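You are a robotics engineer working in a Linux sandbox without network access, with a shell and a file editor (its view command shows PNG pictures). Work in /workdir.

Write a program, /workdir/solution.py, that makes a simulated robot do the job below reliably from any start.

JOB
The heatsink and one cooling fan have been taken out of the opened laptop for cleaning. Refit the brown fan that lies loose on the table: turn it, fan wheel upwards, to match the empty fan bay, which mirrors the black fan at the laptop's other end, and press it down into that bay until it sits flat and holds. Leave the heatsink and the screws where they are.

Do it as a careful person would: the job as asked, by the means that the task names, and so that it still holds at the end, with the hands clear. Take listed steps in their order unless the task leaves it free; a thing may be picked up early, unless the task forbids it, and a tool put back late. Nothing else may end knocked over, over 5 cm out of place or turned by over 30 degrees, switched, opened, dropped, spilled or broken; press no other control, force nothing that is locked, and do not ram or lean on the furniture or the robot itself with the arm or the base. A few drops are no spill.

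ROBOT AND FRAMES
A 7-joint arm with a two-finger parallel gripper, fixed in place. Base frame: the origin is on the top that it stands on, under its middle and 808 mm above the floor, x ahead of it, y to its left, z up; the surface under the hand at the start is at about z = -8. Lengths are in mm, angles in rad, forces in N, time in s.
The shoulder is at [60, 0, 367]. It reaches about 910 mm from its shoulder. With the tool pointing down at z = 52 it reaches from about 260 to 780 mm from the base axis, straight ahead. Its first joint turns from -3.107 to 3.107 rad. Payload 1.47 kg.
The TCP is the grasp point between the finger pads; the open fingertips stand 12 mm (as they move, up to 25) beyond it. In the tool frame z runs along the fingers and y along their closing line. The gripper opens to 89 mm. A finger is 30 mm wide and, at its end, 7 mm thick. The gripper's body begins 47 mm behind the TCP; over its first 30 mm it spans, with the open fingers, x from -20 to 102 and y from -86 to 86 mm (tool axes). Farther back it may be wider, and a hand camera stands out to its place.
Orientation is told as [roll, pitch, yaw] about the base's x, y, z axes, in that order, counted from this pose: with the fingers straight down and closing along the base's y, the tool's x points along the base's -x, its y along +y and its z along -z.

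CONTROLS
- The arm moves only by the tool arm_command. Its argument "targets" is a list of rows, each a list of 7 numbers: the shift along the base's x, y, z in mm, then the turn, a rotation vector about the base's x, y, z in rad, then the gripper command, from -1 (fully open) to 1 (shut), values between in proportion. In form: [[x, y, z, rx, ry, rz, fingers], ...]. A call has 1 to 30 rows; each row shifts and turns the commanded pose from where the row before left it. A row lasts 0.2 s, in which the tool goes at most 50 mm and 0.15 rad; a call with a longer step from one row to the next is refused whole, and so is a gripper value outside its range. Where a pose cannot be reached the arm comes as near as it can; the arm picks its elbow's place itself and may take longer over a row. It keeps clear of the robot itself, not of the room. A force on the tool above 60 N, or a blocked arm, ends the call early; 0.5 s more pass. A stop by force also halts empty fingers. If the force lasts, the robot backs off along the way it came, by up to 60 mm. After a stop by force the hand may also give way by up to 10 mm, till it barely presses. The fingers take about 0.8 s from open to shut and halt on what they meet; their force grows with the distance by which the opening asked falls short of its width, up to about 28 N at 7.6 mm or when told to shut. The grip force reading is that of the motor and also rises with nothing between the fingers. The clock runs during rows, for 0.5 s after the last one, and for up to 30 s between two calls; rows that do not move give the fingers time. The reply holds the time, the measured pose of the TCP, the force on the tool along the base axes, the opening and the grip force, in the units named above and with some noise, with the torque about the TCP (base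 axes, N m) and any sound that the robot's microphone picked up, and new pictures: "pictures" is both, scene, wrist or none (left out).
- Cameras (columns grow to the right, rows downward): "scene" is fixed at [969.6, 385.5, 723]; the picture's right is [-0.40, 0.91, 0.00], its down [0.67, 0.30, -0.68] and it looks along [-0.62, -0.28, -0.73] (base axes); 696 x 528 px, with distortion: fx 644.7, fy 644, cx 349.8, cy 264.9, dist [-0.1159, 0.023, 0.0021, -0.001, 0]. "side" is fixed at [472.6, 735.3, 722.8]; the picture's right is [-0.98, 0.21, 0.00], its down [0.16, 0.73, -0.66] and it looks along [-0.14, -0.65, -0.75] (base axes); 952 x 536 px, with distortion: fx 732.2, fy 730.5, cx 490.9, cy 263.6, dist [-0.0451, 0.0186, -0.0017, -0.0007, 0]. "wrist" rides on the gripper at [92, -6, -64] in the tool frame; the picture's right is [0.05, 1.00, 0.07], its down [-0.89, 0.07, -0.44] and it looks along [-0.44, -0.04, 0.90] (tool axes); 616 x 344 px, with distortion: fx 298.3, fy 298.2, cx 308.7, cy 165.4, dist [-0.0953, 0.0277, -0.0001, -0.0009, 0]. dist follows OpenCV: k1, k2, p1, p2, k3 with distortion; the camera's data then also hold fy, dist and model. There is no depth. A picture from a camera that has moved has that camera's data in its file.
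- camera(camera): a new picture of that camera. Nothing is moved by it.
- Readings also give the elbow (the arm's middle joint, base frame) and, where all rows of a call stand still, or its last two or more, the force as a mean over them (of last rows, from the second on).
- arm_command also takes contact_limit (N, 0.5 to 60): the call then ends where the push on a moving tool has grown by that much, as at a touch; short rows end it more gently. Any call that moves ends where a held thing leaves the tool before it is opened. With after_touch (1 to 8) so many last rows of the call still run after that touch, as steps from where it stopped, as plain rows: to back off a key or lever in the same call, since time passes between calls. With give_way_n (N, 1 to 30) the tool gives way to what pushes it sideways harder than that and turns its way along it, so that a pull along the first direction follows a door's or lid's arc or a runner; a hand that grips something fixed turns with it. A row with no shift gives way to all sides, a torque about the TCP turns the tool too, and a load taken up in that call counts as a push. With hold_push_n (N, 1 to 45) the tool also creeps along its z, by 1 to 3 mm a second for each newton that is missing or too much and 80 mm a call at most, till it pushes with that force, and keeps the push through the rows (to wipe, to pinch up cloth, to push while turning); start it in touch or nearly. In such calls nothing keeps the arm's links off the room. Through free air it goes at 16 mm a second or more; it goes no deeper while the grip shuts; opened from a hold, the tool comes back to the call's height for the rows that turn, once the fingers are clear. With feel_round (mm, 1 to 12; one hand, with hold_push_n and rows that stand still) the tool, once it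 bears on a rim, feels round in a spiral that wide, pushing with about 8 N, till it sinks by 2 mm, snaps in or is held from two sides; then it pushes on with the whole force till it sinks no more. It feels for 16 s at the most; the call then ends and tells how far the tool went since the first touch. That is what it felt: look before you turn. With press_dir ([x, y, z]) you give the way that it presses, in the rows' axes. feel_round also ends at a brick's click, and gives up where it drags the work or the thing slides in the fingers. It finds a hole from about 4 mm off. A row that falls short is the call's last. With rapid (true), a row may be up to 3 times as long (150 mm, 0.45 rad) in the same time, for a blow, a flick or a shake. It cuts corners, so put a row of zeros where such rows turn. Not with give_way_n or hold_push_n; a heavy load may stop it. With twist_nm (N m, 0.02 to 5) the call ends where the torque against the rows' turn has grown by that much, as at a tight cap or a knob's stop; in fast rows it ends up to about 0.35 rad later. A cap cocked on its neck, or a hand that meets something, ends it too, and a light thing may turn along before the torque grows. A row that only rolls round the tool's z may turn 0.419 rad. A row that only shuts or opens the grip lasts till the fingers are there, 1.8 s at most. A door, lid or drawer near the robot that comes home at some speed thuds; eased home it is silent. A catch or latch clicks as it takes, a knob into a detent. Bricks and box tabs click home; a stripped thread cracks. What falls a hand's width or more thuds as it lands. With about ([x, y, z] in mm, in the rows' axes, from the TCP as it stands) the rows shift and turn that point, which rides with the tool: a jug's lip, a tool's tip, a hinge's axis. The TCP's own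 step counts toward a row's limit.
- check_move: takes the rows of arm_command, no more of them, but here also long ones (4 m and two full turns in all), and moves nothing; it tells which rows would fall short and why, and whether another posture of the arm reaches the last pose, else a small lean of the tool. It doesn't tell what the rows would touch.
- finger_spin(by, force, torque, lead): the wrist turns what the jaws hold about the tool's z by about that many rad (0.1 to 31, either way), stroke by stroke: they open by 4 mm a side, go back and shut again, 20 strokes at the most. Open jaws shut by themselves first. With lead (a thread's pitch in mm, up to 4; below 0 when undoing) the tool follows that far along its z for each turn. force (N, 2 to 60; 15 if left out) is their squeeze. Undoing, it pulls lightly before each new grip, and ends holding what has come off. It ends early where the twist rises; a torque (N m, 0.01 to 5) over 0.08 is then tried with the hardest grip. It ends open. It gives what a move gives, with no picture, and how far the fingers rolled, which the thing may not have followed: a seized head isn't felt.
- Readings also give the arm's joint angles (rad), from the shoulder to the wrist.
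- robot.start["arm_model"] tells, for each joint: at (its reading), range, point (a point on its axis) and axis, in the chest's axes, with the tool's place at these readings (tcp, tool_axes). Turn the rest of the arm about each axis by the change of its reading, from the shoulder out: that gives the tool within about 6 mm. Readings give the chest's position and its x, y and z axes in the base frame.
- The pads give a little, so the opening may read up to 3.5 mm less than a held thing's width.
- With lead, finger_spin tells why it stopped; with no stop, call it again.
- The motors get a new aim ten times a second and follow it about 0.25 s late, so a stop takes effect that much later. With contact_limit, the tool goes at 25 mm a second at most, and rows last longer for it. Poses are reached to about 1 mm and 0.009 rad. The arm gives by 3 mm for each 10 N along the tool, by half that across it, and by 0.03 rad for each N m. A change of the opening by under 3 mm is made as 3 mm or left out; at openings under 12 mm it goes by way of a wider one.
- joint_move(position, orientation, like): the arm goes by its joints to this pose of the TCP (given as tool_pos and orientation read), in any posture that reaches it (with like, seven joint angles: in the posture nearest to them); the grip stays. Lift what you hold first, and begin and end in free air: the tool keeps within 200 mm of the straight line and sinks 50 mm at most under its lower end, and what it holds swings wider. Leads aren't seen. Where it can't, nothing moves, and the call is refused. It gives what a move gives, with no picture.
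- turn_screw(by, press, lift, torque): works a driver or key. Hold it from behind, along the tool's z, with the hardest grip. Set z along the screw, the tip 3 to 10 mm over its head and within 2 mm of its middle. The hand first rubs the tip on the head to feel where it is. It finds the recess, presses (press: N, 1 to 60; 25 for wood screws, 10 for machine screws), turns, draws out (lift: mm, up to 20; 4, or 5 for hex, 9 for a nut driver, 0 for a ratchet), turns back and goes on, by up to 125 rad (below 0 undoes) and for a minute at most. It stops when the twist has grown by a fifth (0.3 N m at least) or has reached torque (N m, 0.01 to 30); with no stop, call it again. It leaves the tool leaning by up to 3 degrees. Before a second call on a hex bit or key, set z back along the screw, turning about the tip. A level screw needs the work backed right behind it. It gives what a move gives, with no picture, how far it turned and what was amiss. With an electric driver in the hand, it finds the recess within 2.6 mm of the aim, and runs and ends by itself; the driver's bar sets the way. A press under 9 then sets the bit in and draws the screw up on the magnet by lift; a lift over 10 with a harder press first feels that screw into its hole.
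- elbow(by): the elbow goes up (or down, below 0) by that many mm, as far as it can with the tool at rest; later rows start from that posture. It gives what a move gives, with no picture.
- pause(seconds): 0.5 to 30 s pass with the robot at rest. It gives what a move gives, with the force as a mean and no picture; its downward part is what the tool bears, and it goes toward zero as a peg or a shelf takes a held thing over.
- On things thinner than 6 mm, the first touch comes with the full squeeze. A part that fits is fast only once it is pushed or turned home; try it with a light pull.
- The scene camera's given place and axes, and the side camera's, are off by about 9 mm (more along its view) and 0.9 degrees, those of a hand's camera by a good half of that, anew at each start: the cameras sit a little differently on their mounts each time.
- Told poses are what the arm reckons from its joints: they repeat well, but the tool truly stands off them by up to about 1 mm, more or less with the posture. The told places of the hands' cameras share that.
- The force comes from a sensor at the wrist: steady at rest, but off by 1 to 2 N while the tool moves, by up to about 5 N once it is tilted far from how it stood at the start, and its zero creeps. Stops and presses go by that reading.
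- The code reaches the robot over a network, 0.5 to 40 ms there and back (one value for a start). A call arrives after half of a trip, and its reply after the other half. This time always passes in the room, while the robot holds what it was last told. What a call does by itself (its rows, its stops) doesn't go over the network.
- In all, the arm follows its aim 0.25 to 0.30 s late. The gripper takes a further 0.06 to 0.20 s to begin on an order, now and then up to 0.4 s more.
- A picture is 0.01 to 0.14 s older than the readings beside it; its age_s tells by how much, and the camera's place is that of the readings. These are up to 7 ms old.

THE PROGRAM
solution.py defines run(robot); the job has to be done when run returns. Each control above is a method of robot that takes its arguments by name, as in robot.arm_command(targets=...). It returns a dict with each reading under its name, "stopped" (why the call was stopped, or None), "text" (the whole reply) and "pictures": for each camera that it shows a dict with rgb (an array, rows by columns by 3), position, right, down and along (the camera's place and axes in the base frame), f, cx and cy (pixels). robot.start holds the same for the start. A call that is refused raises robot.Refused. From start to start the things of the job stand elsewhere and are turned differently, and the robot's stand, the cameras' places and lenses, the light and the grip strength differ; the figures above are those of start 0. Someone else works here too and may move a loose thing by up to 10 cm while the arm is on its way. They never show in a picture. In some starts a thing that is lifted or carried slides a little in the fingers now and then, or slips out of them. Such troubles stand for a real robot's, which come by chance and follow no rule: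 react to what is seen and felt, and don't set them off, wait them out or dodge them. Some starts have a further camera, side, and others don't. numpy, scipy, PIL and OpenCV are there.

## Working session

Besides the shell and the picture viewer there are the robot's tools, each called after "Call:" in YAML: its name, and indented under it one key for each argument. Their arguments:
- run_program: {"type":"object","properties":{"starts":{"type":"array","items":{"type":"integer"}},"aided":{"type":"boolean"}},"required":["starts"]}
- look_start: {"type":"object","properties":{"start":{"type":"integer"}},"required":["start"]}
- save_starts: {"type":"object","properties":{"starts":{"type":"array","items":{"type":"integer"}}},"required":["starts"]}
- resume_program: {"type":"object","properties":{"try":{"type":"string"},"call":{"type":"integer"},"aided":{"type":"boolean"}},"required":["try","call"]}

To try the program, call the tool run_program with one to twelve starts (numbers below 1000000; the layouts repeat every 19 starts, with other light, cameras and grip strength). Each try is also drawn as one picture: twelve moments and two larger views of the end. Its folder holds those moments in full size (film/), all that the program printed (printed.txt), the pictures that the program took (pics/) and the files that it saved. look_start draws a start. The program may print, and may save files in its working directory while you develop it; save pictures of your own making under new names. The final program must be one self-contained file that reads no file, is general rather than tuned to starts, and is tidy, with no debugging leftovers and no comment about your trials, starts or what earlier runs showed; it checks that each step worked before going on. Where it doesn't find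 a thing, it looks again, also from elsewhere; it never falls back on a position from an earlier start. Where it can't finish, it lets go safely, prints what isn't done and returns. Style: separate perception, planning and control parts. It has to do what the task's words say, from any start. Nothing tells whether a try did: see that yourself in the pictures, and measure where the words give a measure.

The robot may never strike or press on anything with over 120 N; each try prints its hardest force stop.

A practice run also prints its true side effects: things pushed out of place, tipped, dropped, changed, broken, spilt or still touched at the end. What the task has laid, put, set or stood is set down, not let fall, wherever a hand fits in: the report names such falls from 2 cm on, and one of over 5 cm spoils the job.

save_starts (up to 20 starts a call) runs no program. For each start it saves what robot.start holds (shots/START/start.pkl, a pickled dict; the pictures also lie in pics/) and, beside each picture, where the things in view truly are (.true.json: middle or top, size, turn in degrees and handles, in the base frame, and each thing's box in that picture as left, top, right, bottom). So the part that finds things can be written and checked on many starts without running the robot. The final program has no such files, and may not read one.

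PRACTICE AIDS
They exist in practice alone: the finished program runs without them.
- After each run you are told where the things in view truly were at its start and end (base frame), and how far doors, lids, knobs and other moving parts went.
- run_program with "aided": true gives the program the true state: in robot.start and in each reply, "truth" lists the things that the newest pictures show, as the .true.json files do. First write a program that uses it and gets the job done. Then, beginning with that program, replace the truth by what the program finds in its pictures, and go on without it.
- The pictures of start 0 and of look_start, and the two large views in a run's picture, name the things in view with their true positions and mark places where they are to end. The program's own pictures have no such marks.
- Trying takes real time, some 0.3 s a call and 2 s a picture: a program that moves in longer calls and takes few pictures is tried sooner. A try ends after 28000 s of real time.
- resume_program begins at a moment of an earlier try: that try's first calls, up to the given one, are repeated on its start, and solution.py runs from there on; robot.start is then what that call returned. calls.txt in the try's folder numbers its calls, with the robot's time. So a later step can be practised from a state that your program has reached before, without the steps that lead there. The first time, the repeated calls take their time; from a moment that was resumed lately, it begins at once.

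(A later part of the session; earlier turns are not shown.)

```bash
cd /workdir/dev; wc -l parts/*.py; cat parts/1_geometry.py parts/2_models.py
```

```text
   77 parts/1_geometry.py
  101 parts/2_models.py
  205 parts/3_perception.py
  142 parts/4_planning.py
   92 parts/5_control.py
  234 parts/6_job.py
  851 total
"""Refit the loose brown fan into the empty fan bay of the opened laptop.

Lengths are in mm, angles in rad, forces in N. A pose is a 4 x 4 matrix in the base frame.
"""
import re
from contextlib import suppress
from dataclasses import dataclass, replace
from itertools import product

import cv2
import numpy as np
from scipy import fft
from scipy.interpolate import CubicSpline
from scipy.optimize import least_squares
from scipy.spatial.transform import Rotation


class Setback(Exception):
    """A step did not work; the message says what was seen or felt."""


# ======================================================================================
# Geometry
# ======================================================================================

def wrap(angle):
    return (angle + np.pi) % (2 * np.pi) - np.pi


def heading(vector):
    return np.arctan2(vector[1], vector[0])


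def unit(vectors):
    return vectors / np.linalg.norm(vectors, axis=-1, keepdims=True)


def turn(x=0.0, y=0.0, z=0.0):
    """The matrix of a rotation vector."""
    return Rotation.from_rotvec([x, y, z]).as_matrix()


def rotation_vector(matrix):
    return Rotation.from_matrix(matrix).as_rotvec()


def frame(axes=np.eye(3), at=(0, 0, 0)):
    pose = np.eye(4)
    pose[:3, :3], pose[:3, 3] = axes, at
    return pose


def small_move(numbers):
    """The pose given by a shift and a rotation vector."""
    return frame(turn(*numbers[3:6]), numbers[:3])


def relative(origin, pose):
    return np.linalg.inv(origin) @ pose


def place(pose, points):
    return np.asarray(points, float) @ pose[:3, :3].T + pose[:3, 3]


def raised(pose, by):
    return frame(at=(0, 0, by)) @ pose


def levelled(pose):
    return frame(turn(z=heading(pose[:3, 0])), pose[:3, 3])


def tilt(pose):
    return np.arccos(np.clip(pose[2, 2], -1, 1))


# ======================================================================================
# What the things look like
#
# A drawing is a list of strokes, each with its brighter side on the left. All drawings use the
# fan's frame (for the laptop: that of the seated fan). Its origin is in the middle of the fan's
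# top, x runs from the flat outlet to the round back, and z points out of the wheel's side.
# ======================================================================================

def line(z, *corners):
    return np.array([(x, y, z) for x, y in corners], float)


def box(z, left, right, low, high):
    return line(z, (left, low), (right, low), (right, high), (left, high), (left, low))


def circle(z, x, y, radius):
    angles = np.linspace(0, 2 * np.pi, 90)
    return line(z, *zip(x + radius * np.cos(angles), y + radius * np.sin(angles)))


def distance_along(stroke):
    return np.r_[0, np.cumsum(np.linalg.norm(np.diff(stroke, axis=0), axis=1))]


def curve(z, *through):
    knots = distance_along(line(z, *through))
    return CubicSpline(knots, line(z, *through))(np.linspace(0, knots[-1], 200))


def dark(stroke):
    return stroke[::-1]


class Edges:
    """Evenly spaced points on a drawing. `sided`: a coarse search can rely on the brighter side."""

    def __init__(self, strokes, spacing, sided=True):
        points, tangents = [], []
        for stroke in strokes:
            knots = distance_along(stroke)
            stations = np.arange(spacing / 2, knots[-1], spacing)
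            piece = np.searchsorted(knots, stations) - 1
            tangents.append(unit(np.diff(stroke, axis=0))[piece])
            points.append(stroke[piece] + tangents[-1] * (stations - knots[piece])[:, None])
        self.points, self.tangents, self.sided = np.vstack(points), np.vstack(tangents), sided
        self.extent = np.linalg.norm(self.points, axis=1).max()


FAN_THICKNESS = 5.7
FAN_COVER = [
    line(0, (-34.3, 40.4), (-32.9, -37.1), (-7.4, -37.9)),
    curve(0, (-6.8, -37.7), (0.6, -37.1), (9.3, -34.8), (19.7, -28.4), (23.9, -24.5), (33.9, 5.3),
          (28.8, 26), (18.6, 38.3), (9.2, 43.1), (1.5, 44.4), (-5.5, 43.6), (-10.5, 42),
          (-14.4, 39.4), (-17, 37), (-24.1, 35.2), (-29, 36.5), (-33.7, 40.5)),
]
WHEEL_MIDDLE = (-2.6, 11.3)
FAN_HUB = circle(-0.1, *WHEEL_MIDDLE, 13)
FAN_INTAKE = dark(circle(0.3, *WHEEL_MIDDLE, 21.4))
FAN_SILHOUETTE = [dark(1.04 * stroke) for stroke in FAN_COVER]

ROUND_THE_BAY = [
    line(-3.6, (-42.5, 59.1), (-42.3, 47.4), (-34.8, 47), (-30.5, 40.8)),       # orange plate
    line(-3.6, (-19.3, 41.7), (-14.8, 45.9), (-15.1, 59)),
    line(-5, (-11.8, 61.6), (29.1, 61.4)),                                      # audio ribbon
    line(-5, (37.4, 62.5), (29.1, 67.8), (-36.5, 68.3)),
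    line(-3.4, (31.8, 43.9), (18.5, 43.9), (18.9, 40.2), (25.2, 34.1),          # main board
         (29.8, 27.6), (33.7, 18.4), (59.1, 22.3), (70.5, 30.3), (117.5, 30.9), (118.3, 13)),
    line(-3.6, (-22.3, -38.1), (-19.5, -48.4), (-7.7, -48.1)),
    line(-3.5, (17.2, -61.5), (3.1, -60.2), (-39.8, -60.3)),
    box(-3.7, 65.1, 102.7, -14.8, 9.7),                                         # processor
    box(0.3, 49.3, 123.9, -68.9, -26.4),                                        # memory shield
    circle(-1.4, 57.9, 14.1, 2.5), circle(-1.4, 94.9, 17, 2.5),                 # screw posts
    circle(-2.8, 105.1, 41, 4.4), circle(-3.1, 6.9, -43.3, 3.8),
    dark(box(-3.2, 38.7, 45.8, 22.3, 29.7)), box(-1.6, 68.6, 76, 37, 42.1),     # chip, socket
    line(-4.7, (89, 83), (88.8, 62.4), (89.3, 49.1)),                           # touchpad ribbon
    line(-4.2, (100.3, 48.2), (99.8, 55.9), (100.1, 82.7)),
    line(-5.6, (-4.5, 73.5), (48.2, 73.2), (84.4, 83.7)),                       # touchpad plate
    box(-2, 19.3, 44.8, -78.4, -70.7),                                          # display plug
    line(-2.7, (-8.5, -71.1), (-36.7, -71.7), (-36.2, -83.7), (-17.1, -83.5)),  # hinge plate
    line(-0.8, (-46.1, -69.1), (-45.9, -83.1)),                                 # button ribbon
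    line(-2.1, (-40.4, -83), (-40.5, -69)),
    box(-1.2, -54.9, -48.8, -64.3, -50.4),                                      # pad
]
REST_OF_LAPTOP = [
    dark(box(-3, -63, 297, -100, 152)),                                         # case
    box(0, 84, 161, -95, -72),                                                  # drive
    box(-3, 114, 139, 47, 89),                                                  # keyboard ribbon
    box(-5, 204, 276, 61, 82),                                                  # label
    line(-5, (144, 90), (144, 126), (-5, 126), (-5, 74)),                       # touchpad plate
    line(-3, (118, 13), (128, 6), (167, 1), (194, 1)),                          # main board
]
LAPTOP_MIDDLE = (117, 26, 0)
BLACK_FAN_MIDDLE = (232, 0, 0)

FAN = Edges(FAN_COVER + [FAN_HUB, FAN_INTAKE], 1.0, sided=False)
FAN_FROM_AFAR = Edges(FAN_SILHOUETTE + [FAN_HUB, FAN_HUB, FAN_INTAKE], 1.0)
BAY = Edges(ROUND_THE_BAY, 1.5)
LAPTOP = Edges(ROUND_THE_BAY + REST_OF_LAPTOP, 2.0)
```

```bash
cd /workdir/dev; cat parts/3_perception.py
```

```text
# ======================================================================================
# Perception
# ======================================================================================

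# How far a first guess may be off, as a shift and a turn.
THING_DOUBT = np.array([5, 5, 5, 0.1, 0.1, 0.1])
MOUNT_DOUBT = np.array([8, 8, 8, 0.012, 0.012, 0.012])
SIZE_DOUBT = 0.04


class Picture:
    """A camera's picture with its projection; `free` marks the pixels that nothing hides."""

    def __init__(self, data, mount_error=np.eye(4)):
        axes = Rotation.from_matrix(np.array([data["right"], data["down"], data["along"]]).T)
        self.told_pose = frame(axes.as_matrix(), data["position"])
        self.pose = self.told_pose @ mount_error
        self.focal = np.array([data["f"], data.get("fy", data["f"])])
        self.centre = np.array([data["cx"], data["cy"]])
        self.distortion = data.get("dist", np.zeros(5))
        grey = cv2.cvtColor(np.asarray(data["rgb"], np.float32), cv2.COLOR_RGB2GRAY)
        self.shade = cv2.GaussianBlur(grey + 20, (0, 0), 0.6)
        self.free = np.zeros(grey.shape, np.uint8)
        self.free[3:-3, 3:-3] = 1

    def project(self, points, pose=None):
        pose = self.pose if pose is None else pose
        local = (points - pose[:3, 3]) @ pose[:3, :3]
        depth = np.maximum(local[..., 2], 1.0)
        x, y = np.clip(local[..., 0] / depth, -3, 3), np.clip(local[..., 1] / depth, -3, 3)
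        k1, k2, p1, p2, k3 = self.distortion
        r2 = np.minimum(x * x + y * y, 2.5)
        radial = 1 + r2 * (k1 + r2 * (k2 + r2 * k3))
        bent = [x * radial + 2 * p1 * x * y + p2 * (r2 + 2 * x * x),
                y * radial + 2 * p2 * x * y + p1 * (r2 + 2 * y * y)]
        return np.stack(bent, -1) * self.focal + self.centre

    def hide(self, corners):
        """Leave out what lies behind a convex body."""
        hull = cv2.convexHull(self.project(corners).astype(np.int32))
        cv2.fillConvexPoly(self.free, hull, 0)

    def shows(self, pixels):
        rows, columns = self.free.shape
        index = np.clip(np.rint(pixels), 0, [columns - 1, rows - 1]).astype(int)
        return self.free[index[..., 1], index[..., 0]] > 0

    def sample(self, pixels, blur=0.0):
        shade = cv2.GaussianBlur(self.shade, (0, 0), blur) if blur > 0.5 else self.shade
        return cv2.remap(shade, pixels.astype(np.float32), None, cv2.INTER_CUBIC,
                         borderMode=cv2.BORDER_REPLICATE)

    def pixels_per_mm(self, point):
        return self.focal[0] / np.linalg.norm(point - self.pose[:3, 3])


@dataclass(frozen=True)
class Sighting:
    """Where a thing is, its size against its drawing, and the share of its edges found."""
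    pose: np.ndarray
    size: float = 1.0
    support: float = 0.0

    @property
    def at(self):
        return self.pose[:3, 3]

    def place(self, points):
        return place(self.pose, self.size * np.asarray(points, float))


def search(picture, edges, guess, radius, swing, cell, zooms=(1.0,), count=3):
    """Rough sightings of a level thing within `radius` and `swing` of a guess, the best first.

    The picture is redrawn from above, and its edge directions are correlated with the thing's.
    The zooms stand for other heights than that of the guess.
    """
    half = int((radius + max(zooms) * guess.size * edges.extent) / cell) + 2
    side = fft.next_fast_len(2 * half)
    offsets = np.stack(np.meshgrid(*[(np.arange(side) - half) * cell] * 2, [0]), -1)[:, :, 0]
    pixels = picture.project(guess.at + offsets)
    shade = picture.sample(pixels, 0.4 * cell * picture.pixels_per_mm(guess.at))
    down, across = np.gradient(cv2.GaussianBlur(np.log(np.maximum(shade, 1)), (0, 0), 0.8))
    slope = (across + 1j * down) * picture.shows(pixels)
    strength = np.abs(slope) / (np.abs(slope) + 0.04)
    order = 1 if edges.sided else 2
    field = fft.fft2((strength * np.exp(1j * order * np.angle(slope))).astype(np.complex64))

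    steps = 2 * int(np.ceil(swing * edges.extent / (4 * cell))) + 1
    yaws = heading(guess.pose[:3, 0]) + np.linspace(-swing, swing, steps)
    trials = [(yaw, zoom) for yaw in yaws for zoom in zooms]
    best, choice = np.full((side, side), -1.0, np.float32), np.zeros((side, side), int)
    for index, (yaw, zoom) in enumerate(trials):
        cells = np.rint(edges.points @ turn(z=yaw).T * zoom * guess.size / cell).astype(int)
        normals = heading(edges.tangents.T) + yaw + np.pi / 2
        stencil = np.zeros((side, side), np.complex64)
        np.add.at(stencil, (cells[:, 1], cells[:, 0]), np.exp(1j * order * normals))
        score = fft.ifft2(field * np.conj(fft.fft2(stencil))).real / len(cells)
        choice[score > best] = index
        best = np.maximum(best, score)

    best[np.linalg.norm(offsets, axis=-1) > radius] = -np.inf
    eye, found = picture.pose[:3, 3], []
    for _ in range(count):
        peak = np.unravel_index(np.argmax(best), best.shape)
        yaw, zoom = trials[choice[peak]]
        at = eye + (guess.at + offsets[peak] - eye) / zoom
        found.append(Sighting(frame(turn(z=yaw), at), guess.size, best[peak]))
        best[np.linalg.norm(offsets - offsets[peak], axis=-1) < radius / 10] = -np.inf
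    return found


def match_edges(picture, edges, sighting, span):
    """Seek each expected edge point across its edge, up to `span` pixels to either side.

    Gives the points found, their pixels, their normals, and how many were in view.
    """
    pixels = picture.project(sighting.place(edges.points))
    shown = picture.shows(pixels)
    points, pixels = edges.points[shown], pixels[shown]
    if not len(points):
        return points, pixels, pixels, 0
    along = unit(picture.project(sighting.place(points + edges.tangents[shown])) - pixels)
    normals = along[:, ::-1] * [1, -1]
    steps = np.arange(-span - 0.5, span + 0.6, 0.5)
    across = pixels[:, None] + steps[:, None] * normals[:, None]
    profile = np.mean([picture.sample(across + k * along[:, None]) for k in (-1.5, 0, 1.5)], 0)
    slope = np.gradient(profile, 0.5, axis=1) / profile.mean(axis=1, keepdims=True)
    before, here, after = slope[:, :-2], slope[:, 1:-1], slope[:, 2:]
    merit = np.sqrt(np.abs(here)) * np.exp(-0.7 * (steps[1:-1] / span) ** 2)
    merit *= (here > before) & (here >= after) & (here > 0.02)
    rows = np.flatnonzero(merit.max(axis=1) > 0)
    peak = rows, merit[rows].argmax(axis=1)
    bend = before[peak] - 2 * here[peak] + after[peak]
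    shift = steps[1:-1][peak[1]] + 0.25 * (before[peak] - after[peak]) / np.minimum(bend, -1e-9)
    return points[rows], pixels[rows] + shift[:, None] * normals[rows], normals[rows], len(points)


def refine(picture, edges, guess, doubt=THING_DOUBT):
    """Move a sighting until the thing's edges lie on those in the picture."""
    def moved(change):
        return replace(guess, pose=guess.pose @ small_move(change * doubt))

    def misses(change):
        return np.sum((picture.project(moved(change).place(points)) - pixels) * normals, axis=1)

    best = np.zeros(6)
    for reach in (4, 2.5, 1.5, 1, 0.7):
        span = max(2, np.ceil(reach * picture.pixels_per_mm(guess.at)))
        points, pixels, normals, in_view = match_edges(picture, edges, moved(best), span)
        for _ in range(2):
            weights = 1 / np.hypot(1, 4 * misses(best) / span)
            best = least_squares(lambda change: np.r_[weights * misses(change), span / 2 * change],
                                 best, max_nfev=3).x
    support = np.sum(np.abs(misses(best)) < 0.8) / max(in_view, 120)
    return replace(moved(best), support=support)


def find(picture, edges, guess, radius, swing, least):
    """The best sighting of a thing in a picture of the hand's camera, or None."""
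    cell = np.clip(2 / picture.pixels_per_mm(guess.at), 1, 2)
    rough = search(picture, edges, guess, radius, swing, cell, zooms=(0.92, 0.96, 1, 1.04, 1.08))
    best = max((refine(picture, edges, each) for each in [guess] + rough), key=lambda s: s.support)
    return best if best.support > least else None


def spot(pictures, edges, guess, radius, cell, least):
    """Rough sightings from the fixed cameras' pictures, one for each place, the best first."""
    found = [each for picture in pictures
             for each in search(picture, edges, guess, radius, np.pi, cell)]
    kept = []
    for each in sorted(found, key=lambda s: -s.support):
        if each.support > least and all(np.linalg.norm(each.at - s.at) > 50 for s in kept):
            kept.append(each)
    return kept


def calibrate(views):
    """The seat, and the error of the hand camera's mount, that agree with all (picture, bay) views."""
    def unpack(change):
        seat = Sighting(views[0][1].pose @ small_move(change[:6] * THING_DOUBT),
                        1 + change[6] * SIZE_DOUBT)
        return seat, small_move(change[7:] * MOUNT_DOUBT)

    def misses(change):
        seat, mount_error = unpack(change)
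        each = []
        for picture, bay in views:
            seen = picture.project(bay.place(BAY.points))
            expected = picture.project(seat.place(BAY.points), picture.told_pose @ mount_error)
            each.append((expected - seen)[picture.shows(seen)].ravel())
        return np.concatenate(each)

    best = least_squares(lambda change: np.r_[misses(change), 2 * change], np.zeros(13)).x
    if np.std(misses(best)) > 1.5:
        raise Setback("the views of the laptop disagree")
    return unpack(best)


def misfit(fan, seat):
    """How far the fan's rim is from its seated place at the most: sideways, and in height."""
    gaps = fan.place(FAN.points) - seat.place(FAN.points)
    return np.linalg.norm(gaps[:, :2], axis=1).max(), np.abs(gaps[:, 2]).max()
```

```bash
cd /workdir/dev; cat parts/4_planning.py parts/5_control.py
```

```text
# ======================================================================================
# Planning
# ======================================================================================

SHOULDER = np.array([60.0, 0.0, 367.0])
ARM_LENGTH = 641        # shoulder to wrist, a little short of fully stretched
HAND_LENGTH = 247       # wrist to TCP, along the tool
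WRIST_OFFSET = 76       # wrist to TCP, across the tool
FULL_OPENING = 89
TOOL_DOWN = np.diag([-1.0, 1.0, -1.0])

# Ways to take the fan by its sides: heading of the tool's x, middle and width.
FAN_WAISTS = ((np.pi / 2, (0.2, 5.3), 69.2), (0.0, (1.0, 3.3), 83.5))
# Leans of the hand, which add reach, and how far from a finger's lower corner its pad then bears.
LEANS = ((0.0, 15.0), (0.35, 4.5), (0.56, 2.0), (0.78, 0.0))


def fingertip(opening):
    """How far the fingertips stand beyond the TCP."""
    return np.interp(opening, [0, 20, 40, 66, 78, 89], [24.1, 25, 23.9, 19.5, 16.1, 11.9])


def finger_corners(opening, side):
    """Corners of a hull round one finger, in the tool's frame."""
    sections = ((-1, 13, 9), (12, 16, 12), (45, 17, 25))
    return [(x, side * (opening / 2 + y), fingertip(opening) - back)
            for back, half_width, thickness in sections
            for x in (-half_width, half_width) for y in (0, thickness)]


def pointing(yaw, lean):
    """Tool axes with x heading along `yaw` and the fingers leaning that way from straight down."""
    return turn(z=yaw + np.pi) @ TOOL_DOWN @ turn(y=lean)


def azimuth(point):
    return heading(point - SHOULDER)


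def twist(pose):
    """The angle that the last joint takes at a pose, roughly."""
    return wrap(azimuth(pose[:3, 3]) - heading(pose[:3, 0]))


def reachable(pose):
    along = pose[:3, 2]
    wrist = pose[:3, 3] - HAND_LENGTH * along - SHOULDER
    return np.linalg.norm(wrist - WRIST_OFFSET * unit(wrist - wrist @ along * along)) < ARM_LENGTH


def drawn_in(pose):
    """The pose, brought toward the shoulder until the arm reaches it."""
    while not reachable(pose):
        pose = frame(at=unit(SHOULDER - pose[:3, 3])) @ pose
    return pose


def in_workspace(point):
    return 200 < np.linalg.norm((point - SHOULDER)[:2]) < 900


def viewpoint(mount, target, distance, roll=0.0, lean=0.0, aside=0.0):
    """A tool pose whose camera sees the target above the fingers, these staying well over it."""
    lean += np.interp(np.linalg.norm((target - SHOULDER)[:2]), [580, 760], [0, 0.56])
    axes = pointing(azimuth(target), lean) @ turn(z=roll)
    ray = axes @ mount[:3, :3] @ unit(np.array([aside, -0.08, 1]))
    eye = axes @ mount[:3, 3]
    fingers = finger_corners(FULL_OPENING, -1) + finger_corners(FULL_OPENING, 1)
    least_height = 30 + eye[2] - place(frame(axes), fingers)[:, 2].min()
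    return drawn_in(frame(axes, target - ray * max(distance, least_height / -ray[2]) - eye))


def route(start, goal, last_joint, step):
    """Poses that lead round the base to the goal, and don't wind the last joint past its end."""
    swing = wrap(azimuth(goal[:3, 3]) - azimuth(start[:3, 3]))
    yaw = swing + last_joint + wrap(twist(start) - last_joint) - twist(goal)
    rest = rotation_vector((turn(z=yaw) @ start[:3, :3]).T @ goal[:3, :3])
    spoke = start[:3, 3] - SHOULDER
    shift = turn(z=-swing) @ (goal[:3, 3] - SHOULDER) - spoke
    radius = max(np.linalg.norm(spoke[:2]), np.linalg.norm((spoke + shift)[:2]))
    length = np.hypot(np.linalg.norm(shift), swing * radius)
    count = 1 + int(max(length / step, (abs(yaw) + np.linalg.norm(rest)) / 0.14))
    return [drawn_in(frame(turn(z=part * yaw) @ start[:3, :3] @ turn(*part * rest),
                           SHOULDER + turn(z=part * swing) @ (spoke + part * shift)))
            for part in np.arange(1, count + 1) / count]


def way_in(start, goal, seat):
    """Poses that carry the fan abreast of the bay, and then straight in over the laptop's edge."""
    over = raised(goal, max(0, start[2, 3] - goal[2, 3]))
    across = levelled(seat.pose)[:3, 1]
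    return frame(at=(start[:3, 3] - goal[:3, 3]) @ across * across) @ over, over, goal


@dataclass(frozen=True)
class Grip:
    """A way to stand the fingers on either side of the fan; `middle` is in the fan's frame."""
    yaw: float
    lean: float
    bearing: float
    middle: tuple
    width: float

    def straddling(self, fan, point, opening):
        """The tool's pose with the fingertips on either side of a point of the fan."""
        axes = pointing(self.yaw, self.lean)
        pad = axes @ (-15, 0, fingertip(opening)) + turn(z=self.yaw) @ (self.bearing, 0, 0)
        return fan.pose @ frame(axes, fan.size * np.array(point) - pad)

    def holding(self, fan):
        return self.straddling(fan, (*self.middle, -FAN_THICKNESS), self.width)


def plan_grips(fan, seat):
    """For each waist of the fan the best grip that works both there and at the seat."""
    grips = []
    for yaw, middle, width in FAN_WAISTS:
        options = []
        for (lean, bearing), flip in product(LEANS, (0, np.pi)):
            grip = Grip(yaw + flip, lean, bearing, middle, width * fan.size)
            poses = grip.holding(fan), grip.holding(seat)
            wound = max(abs(twist(pose)) for pose in poses)
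            if all(map(reachable, poses)) and wound < 2.8 and grip.width < FULL_OPENING - 1:
                options.append((lean, wound, grip))
        if options:
            grips.append(min(options, key=lambda option: option[:2])[2])
    if not grips:
        raise Setback("the fan or its bay is out of reach")
    return sorted(grips, key=lambda grip: grip.lean)


def at_rest(thing):
    """A lying thing's sighting, without a tilt that is too slight to be told from none."""
    return replace(thing, pose=levelled(thing.pose)) if tilt(thing.pose) < 0.03 else thing


def places_round(seat):
    """Places over and round the laptop from which to look for the fan."""
    ring = [(220 * np.cos(angle), 170 * np.sin(angle), 0) for angle in np.arange(6) * -np.pi / 3]
    return [seat.at, *seat.place(np.add(LAPTOP_MIDDLE, [(0, 0, 0)] + ring))]


# ======================================================================================
# Control
# ======================================================================================

class Arm:
    """The arm, its gripper and the cameras, in terms of poses and openings."""

    def __init__(self, robot):
        self.robot = robot
        self.reading = robot.start
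        self.asked_opening = FULL_OPENING
        self.sounds = []
        self.told_mount = relative(self.pose, Picture(robot.start["pictures"]["wrist"]).pose)
        self.mount_error = np.eye(4)

    @property
    def pose(self):
        axes = Rotation.from_euler("xyz", self.reading["orientation"]).as_matrix() @ TOOL_DOWN
        return frame(axes, self.reading["tool_pos"])

    @property
    def opening(self):
        return self.reading["opening"]

    @property
    def holds(self):
        return self.asked_opening == 0 and self.opening > 30

    def send(self, rows, **options):
        """Run rows of shift and turn; gives why they were stopped, or None."""
        fingers = 1 - 2 * float(self.asked_opening) / FULL_OPENING
        for first in range(0, len(rows), 30):
            targets = [[*map(float, row), fingers] for row in rows[first:first + 30]]
            try:
                self.reading = self.robot.arm_command(targets=targets, **options)
            except self.robot.Refused as refusal:
                raise Setback(f"a move was refused: {refusal}") from refusal
            self.sounds += re.findall("snap|click|pop", str(self.reading.get("heard")))
            if self.reading["stopped"]:
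                return self.reading["stopped"]
        return None

    def move(self, *goals, step=35):
        """Go through free air to the last of the goals, by way of the others."""
        poses, last_joint = [self.pose], self.reading["joint angles"][-1]
        for goal in goals:
            poses += route(poses[-1], goal, last_joint, step)
            last_joint = twist(goal)
        rows = [np.r_[b[:3, 3] - a[:3, 3], rotation_vector(b[:3, :3] @ a[:3, :3].T)]
                for a, b in zip(poses, poses[1:])]
        stopped = self.send(rows + [np.zeros(6)] * 2)
        if stopped or np.linalg.norm(self.pose[:3, 3] - poses[-1][:3, 3]) > 10:
            raise Setback(f"a move ended early: {stopped or 'it fell short'}")

    def travel(self, goal, step=35):
        """Move to the goal, crossing at the greater of the two heights."""
        climb = goal[2, 3] - self.pose[2, 3]
        self.move(raised(self.pose, climb) if climb > 0 else raised(goal, -climb), goal, step=step)

    def lift(self, height):
        self.move(raised(self.pose, height), step=10)

    def push_down(self, distance, force):
        """Go down slowly until the push has grown to `force`; tells whether it did."""
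        rows = [(0, 0, -1, 0, 0, 0)] * max(1, round(distance))
        return bool(self.send(rows, contact_limit=force))

    def set_opening(self, opening):
        self.asked_opening = min(opening, FULL_OPENING)
        self.send([np.zeros(6)])

    def still_holds(self):
        """Whether the fingers hold something after they have had time to shut."""
        self.send([np.zeros(6)] * 4)
        return self.holds

    def hand_picture(self):
        picture = Picture(self.robot.camera(camera="wrist")["pictures"]["wrist"], self.mount_error)
        for side in (-1, 1):
            picture.hide(place(self.pose, finger_corners(self.opening, side)))
        return picture

    def room_pictures(self):
        return [Picture(self.robot.camera(camera=name)["pictures"][name])
                for name in self.robot.start["pictures"] if name != "wrist"]

    def look_at(self, target, distance, *posture):
        self.asked_opening = FULL_OPENING
        self.travel(viewpoint(self.told_mount @ self.mount_error, target, distance, *posture))
        return self.hand_picture()
```

```bash
cd /workdir/dev; cat parts/6_job.py; cat build.sh debug_tail.py
```

```text
# ======================================================================================
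# The job
# ======================================================================================

FAR_VIEW, NEAR_VIEW = 230, 130          # the hand camera's distance
# Roll, lean and sideways aim of the views that tell both the seat and the camera's mount.
SURVEY_POSTURES = ((0, 0, 0), (0.7, 0, 0), (0, -0.26, 0), (-0.7, 0, 0), (0, 0.21, 0),
                   (0, 0, 0.4), (0, 0, -0.4))
LIKELY, SURE = 0.55, 0.7                # shares of a thing's edges that have to be found
CARRY_HEIGHT, HOVER_HEIGHT = 22, 8      # of the fan over its seated place
PRESS_OPENING = 44                      # the fingertips bear on the cover, beside the wheel
TOUCH_FORCE = 3
PRESS_FORCES = (6, 13, 22, 35)
ROUNDS = 16


class Job:
    def __init__(self, robot):
        self.arm = Arm(robot)
        self.overview = []      # room pictures taken with the hand high up
        self.seat = None        # where the fan belongs
        self.fan = None         # where the fan was last seen
        self.taken_at = None    # the tool's pose when it took the fan
        self.in_hand = None     # the fan's pose in the tool's frame, while it is carried
        self.pressed = False    # since the fan was last taken
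        self.silent_presses = 0
        self.missed_grips = 0

    @property
    def snapped(self):
        return self.arm.sounds[-1:] in (["snap"], ["click"])

    def do(self):
        """Look how things stand and take the next step, until the fan is seen to be home."""
        for _ in range(ROUNDS):
            try:
                if self.seat is None:
                    self.survey_bay()
                self.locate_fan()
                sideways, height = misfit(self.fan, self.seat)
                pressed_home = self.pressed and (self.snapped or self.silent_presses > 1)
                if pressed_home and max(sideways, height) < 2:
                    return True
                if sideways < 2.5 and not self.pressed:
                    self.press_fan()
                else:
                    self.pick_fan()
                    self.lay_fan_in()
            except Setback as setback:
                print(f"Setback: {setback}")
                with suppress(Setback):
                    self.let_go()
        return False

    # ---- looking ----

    def survey_bay(self):
        seat, views = self.find_bay(), []
        for posture in SURVEY_POSTURES:
            picture = self.arm.look_at(seat.place((20, -5, 0)), NEAR_VIEW, *posture)
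            bay = find(picture, BAY, seat, 40, 0.04, SURE)
            if bay:
                views.append((picture, bay))
        if len(views) < len(SURVEY_POSTURES) - 1:
            raise Setback("the bay was lost from sight")
        self.seat, self.arm.mount_error = calibrate(views)

    def find_bay(self):
        arm = self.arm
        high_up = raised(arm.pose, max(0, 220 - arm.pose[2, 3]))
        bench = Sighting(frame(at=(*SHOULDER[:2], 10)))
        for swing in (0, 0.4, -0.4):
            arm.travel(frame(turn(z=swing)) @ high_up)
            self.overview = arm.room_pictures()
            for laptop in spot(self.overview, LAPTOP, bench, radius=950, cell=3, least=0.34):
                if in_workspace(laptop.at):
                    bay = find(arm.look_at(laptop.at, FAR_VIEW), BAY, laptop, 130, 0.1, LIKELY)
                    if bay:
                        return replace(bay, pose=levelled(bay.pose))
        raise Setback("the laptop's fan bay was not found")

    def places_to_look(self):
        if self.fan:
            yield self.fan.at
        bench = replace(self.seat, pose=frame(at=self.seat.place(LAPTOP_MIDDLE) - (0, 0, 8)))
        pictures = self.arm.room_pictures() + self.overview
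        for fan in spot(pictures, FAN_FROM_AFAR, bench, radius=480, cell=1.5, least=0.4)[:3]:
            yield fan.at
        yield from places_round(self.seat)

    def locate_fan(self):
        if self.fan and self.inspect_fan(self.fan):
            return
        for target in filter(in_workspace, self.places_to_look()):
            guess = replace(self.seat, pose=frame(at=(*target[:2], self.seat.at[2])))
            fan = find(self.arm.look_at(guess.at, FAR_VIEW), FAN, guess, 200, np.pi, LIKELY)
            if fan and self.inspect_fan(fan):
                return
        raise Setback("the brown fan was not found")

    def inspect_fan(self, guess):
        if np.linalg.norm(guess.at - self.seat.place(BLACK_FAN_MIDDLE)) < 50:
            return False
        picture = self.arm.look_at(guess.at, NEAR_VIEW)
        fan = find(picture, FAN, guess, 60, np.pi, SURE)
        if fan:
            self.fan = fan
            if np.linalg.norm(fan.at - self.seat.at) < 15:
                self.check_seat(picture)
        return fan is not None

    def check_seat(self, picture):
        """Measure the seat anew in a picture that shows the fan too, so that errors cancel."""
        picture.hide(self.fan.place(1.1 * FAN.points))
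        seat = refine(picture, BAY, self.seat, doubt=np.array([3, 3, 1, 0.002, 0.002, 0.03]))
        self.seat = seat if seat.support > LIKELY else None
        if self.seat is None:
            raise Setback("the bay is not seen where it was")

    def carried_fan(self):
        return replace(self.fan, pose=self.arm.pose @ self.in_hand)

    def check_hold(self):
        """See how the fan now sits in the fingers, and where the seat is under it."""
        picture = self.arm.hand_picture()
        fan = self.arm.holds and find(picture, FAN, self.carried_fan(), 25, 0.15, LIKELY)
        if not fan:
            raise Setback("the fan is not seen in the fingers")
        self.fan, self.in_hand = fan, relative(self.arm.pose, fan.pose)
        self.check_seat(picture)

    # ---- handling ----

    def pick_fan(self):
        arm = self.arm
        self.pressed = False
        grips = plan_grips(at_rest(self.fan), self.seat)
        grip = grips[self.missed_grips % len(grips)]
        arm.asked_opening = min(grip.width + 11, FULL_OPENING)
        arm.travel(raised(grip.holding(at_rest(self.fan)), 22))
        fan = find(arm.hand_picture(), FAN, self.fan, 40, np.pi, LIKELY)
        if fan is None or misfit(fan, self.fan)[0] > 6:
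            raise Setback("the fan is not seen where it was")
        self.fan = at_rest(fan)
        if not self.close_on_fan(grip):
            self.missed_grips += 1
            raise Setback("the fingers did not get hold of the fan's sides")
        self.taken_at, self.in_hand = arm.pose, relative(arm.pose, self.fan.pose)
        arm.sounds.clear()

    def close_on_fan(self, grip):
        """Feel for the ground beside the fan, and shut so that the tips end just over it."""
        arm = self.arm
        hold = grip.holding(self.fan)
        tips_advance = fingertip(grip.width) - fingertip(arm.opening)
        arm.move(raised(hold @ frame(at=(0, 0, tips_advance)), 22))
        arm.push_down(26, TOUCH_FORCE)
        deepest = arm.pose @ frame(at=(0, 0, -tips_advance))
        if deepest[2, 3] - hold[2, 3] > FAN_THICKNESS - 0.5:
            return False
        arm.move(deepest)
        arm.set_opening(0)
        if abs(arm.opening - grip.width) > 4:
            arm.set_opening(grip.width + 11)
        return arm.holds

    def over_seat(self, height):
        return raised(self.seat.pose @ np.linalg.inv(self.in_hand), height)

    def lay_fan_in(self):
        arm = self.arm
        lowest = self.fan.place(FAN.points)[:, 2].min()
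        arm.lift(max(12, self.seat.at[2] + CARRY_HEIGHT - lowest))
        arm.move(*way_in(arm.pose, self.over_seat(CARRY_HEIGHT), self.seat), step=25)
        self.check_hold()
        for _ in range(3):
            arm.travel(self.over_seat(HOVER_HEIGHT + 2), step=10)
            self.check_hold()
            arm.travel(self.over_seat(HOVER_HEIGHT), step=10)
            arm.push_down(HOVER_HEIGHT + 3, TOUCH_FORCE)
            self.check_hold()
            sideways, height = misfit(self.fan, self.seat)
            if sideways < 1.3 and height < 5:
                break
        self.release()
        arm.lift(25)

    def release(self):
        self.fan, self.in_hand = self.carried_fan(), None
        self.arm.set_opening(self.arm.opening + 7)

    def press_fan(self):
        arm = self.arm
        arm.asked_opening = PRESS_OPENING * self.fan.size
        grip = plan_grips(self.seat, self.seat)[0]
        arm.travel(raised(grip.straddling(self.seat, (*WHEEL_MIDDLE, 0), arm.asked_opening), 8))
        for force in PRESS_FORCES:
            if not arm.push_down(20, force):
                raise Setback("the fingers felt no fan under them")
            if self.snapped:
                break
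        else:
            self.silent_presses += 1
        self.pressed = True
        arm.lift(25)

    def let_go(self):
        """Put a held fan back where it was taken, and lift the hand off the work."""
        arm = self.arm
        if self.in_hand is not None and arm.still_holds():
            with suppress(Setback):
                arm.lift(12)
                arm.travel(raised(self.taken_at, CARRY_HEIGHT + 8), step=25)
            if arm.still_holds():
                arm.push_down(2 * CARRY_HEIGHT, TOUCH_FORCE)
                self.release()
        if self.in_hand is not None:
            fall = min(arm.pose[2, 3] - self.taken_at[2, 3], CARRY_HEIGHT)
            self.fan = replace(self.fan, pose=raised(self.carried_fan().pose, -fall))
            self.in_hand = None
        arm.lift(25)


def run(robot):
    job = Job(robot)
    done = job.do()
    with suppress(Setback):
        job.arm.move(raised(job.arm.pose, 80))
    if not done:
        print("Not done: the brown fan is not seated in its bay.")
    elif job.snapped:
        print("The brown fan has snapped into its bay and sits flat.")
    else:
        print("The brown fan was pressed and lies flat in its bay, but no snap was heard.")
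#!/bin/bash
cd /workdir/dev; cat parts/*.py "$@" > ../solution.py; python -c "import ast;ast.parse(open('/workdir/solution.py').read())"; cd ..; python -c "import solution"; rm -rf __pycache__; wc -l solution.py


# ---------------- development logging ----------------
import pickle as _pk, time as _tm, traceback as _tb
_log=[]; _out=None
def _say(*a): print(*a,file=_out,flush=True)
def _sh(r): return f'{np.round(r[:3,3],2).tolist()} {np.degrees(rotation_vector(r[:3,:3])).round(1).tolist()}'
def _wrap(owner,name,after,before=None):
    f=owner[name] if isinstance(owner,dict) else getattr(owner,name)
    def g(*a,**k):
        if before: before(*a,**k)
        t=_tm.process_time(); r=f(*a,**k); g.dt=_tm.process_time()-t
        if after: after(r,*a,**k)
        return r
    owner.__setitem__(name,g) if isinstance(owner,dict) else setattr(owner,name,g)
_sup=[]
_wrap(globals(),'refine',lambda r,*a,**k:_sup.append(round(float(r.support),2)))
_wrap(globals(),'find',lambda r,p,e,*a,**k:_say('   find',len(_log)-1,'BAY' if e is BAY else 'FAN',_sup,r and _sh(r.pose),'%.1fs'%find.dt),lambda *a,**k:_sup.clear())
_wrap(globals(),'spot',lambda r,*a,**k:_say('   spot',[(s.at.round().tolist(),round(float(s.support),2)) for s in r],'%.1fs'%spot.dt))
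_wrap(globals(),'calibrate',lambda r,*a:_say('   CAL',_sh(r[0].pose),round(r[0].size,4),'mount',_sh(r[1])))
_wrap(globals(),'plan_grips',lambda r,*a:_say('   grips',[(round(g.yaw,1),g.lean) for g in r]))
_wrap(Job,'check_seat',lambda r,j,*a:_say('   REL',_sh(relative(j.seat.pose,j.fan.pose)),np.round(misfit(j.fan,j.seat),2).tolist(),'sup %.2f %.2f'%(j.fan.support,j.seat.support)))
def _sent(r,a,rows,**k):
    s=a.reading
    if r or k or 'heard' in s or 'out of reach' in s['text'] or len(rows)==1:
        _say('   send',s['clock'],k,s['tool_pos'],s['ft_force'],s['opening'],s.get('heard'),(r or '')[:50],'OUT OF REACH'*('out of reach' in s['text']))
_wrap(Arm,'send',_sent)
for _n in ('survey_bay','locate_fan','pick_fan','lay_fan_in','release','press_fan','let_go'):
    if hasattr(Job,_n): _wrap(Job,_n,None,lambda j,*a,_n=_n,**k:_say(_n,j.arm.reading['clock']))
class _Robot:
    def __init__(s,r): s._r=r; s._last=r.start
    def __getattr__(s,n): return getattr(s._r,n)
    def arm_command(s,**k): s._last=s._r.arm_command(**k); return s._last
    def camera(s,camera):
        r=s._r.camera(camera=camera); l=s._last
        _log.append(dict(tag=camera,pic=r['pictures'][camera],pos=l['tool_pos'],ori=l['orientation'],opening=l['opening'],q=l['joint angles'],T={t['name']:t for t in r.get('truth') or []}))
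        return r
_run=run
def run(robot):
    global _out
    _out=open('out.txt','w')
    try: _run(_Robot(robot))
    except Exception: _say(_tb.format_exc()); raise
    finally: _pk.dump(_log,open('log.pkl','wb'))
```

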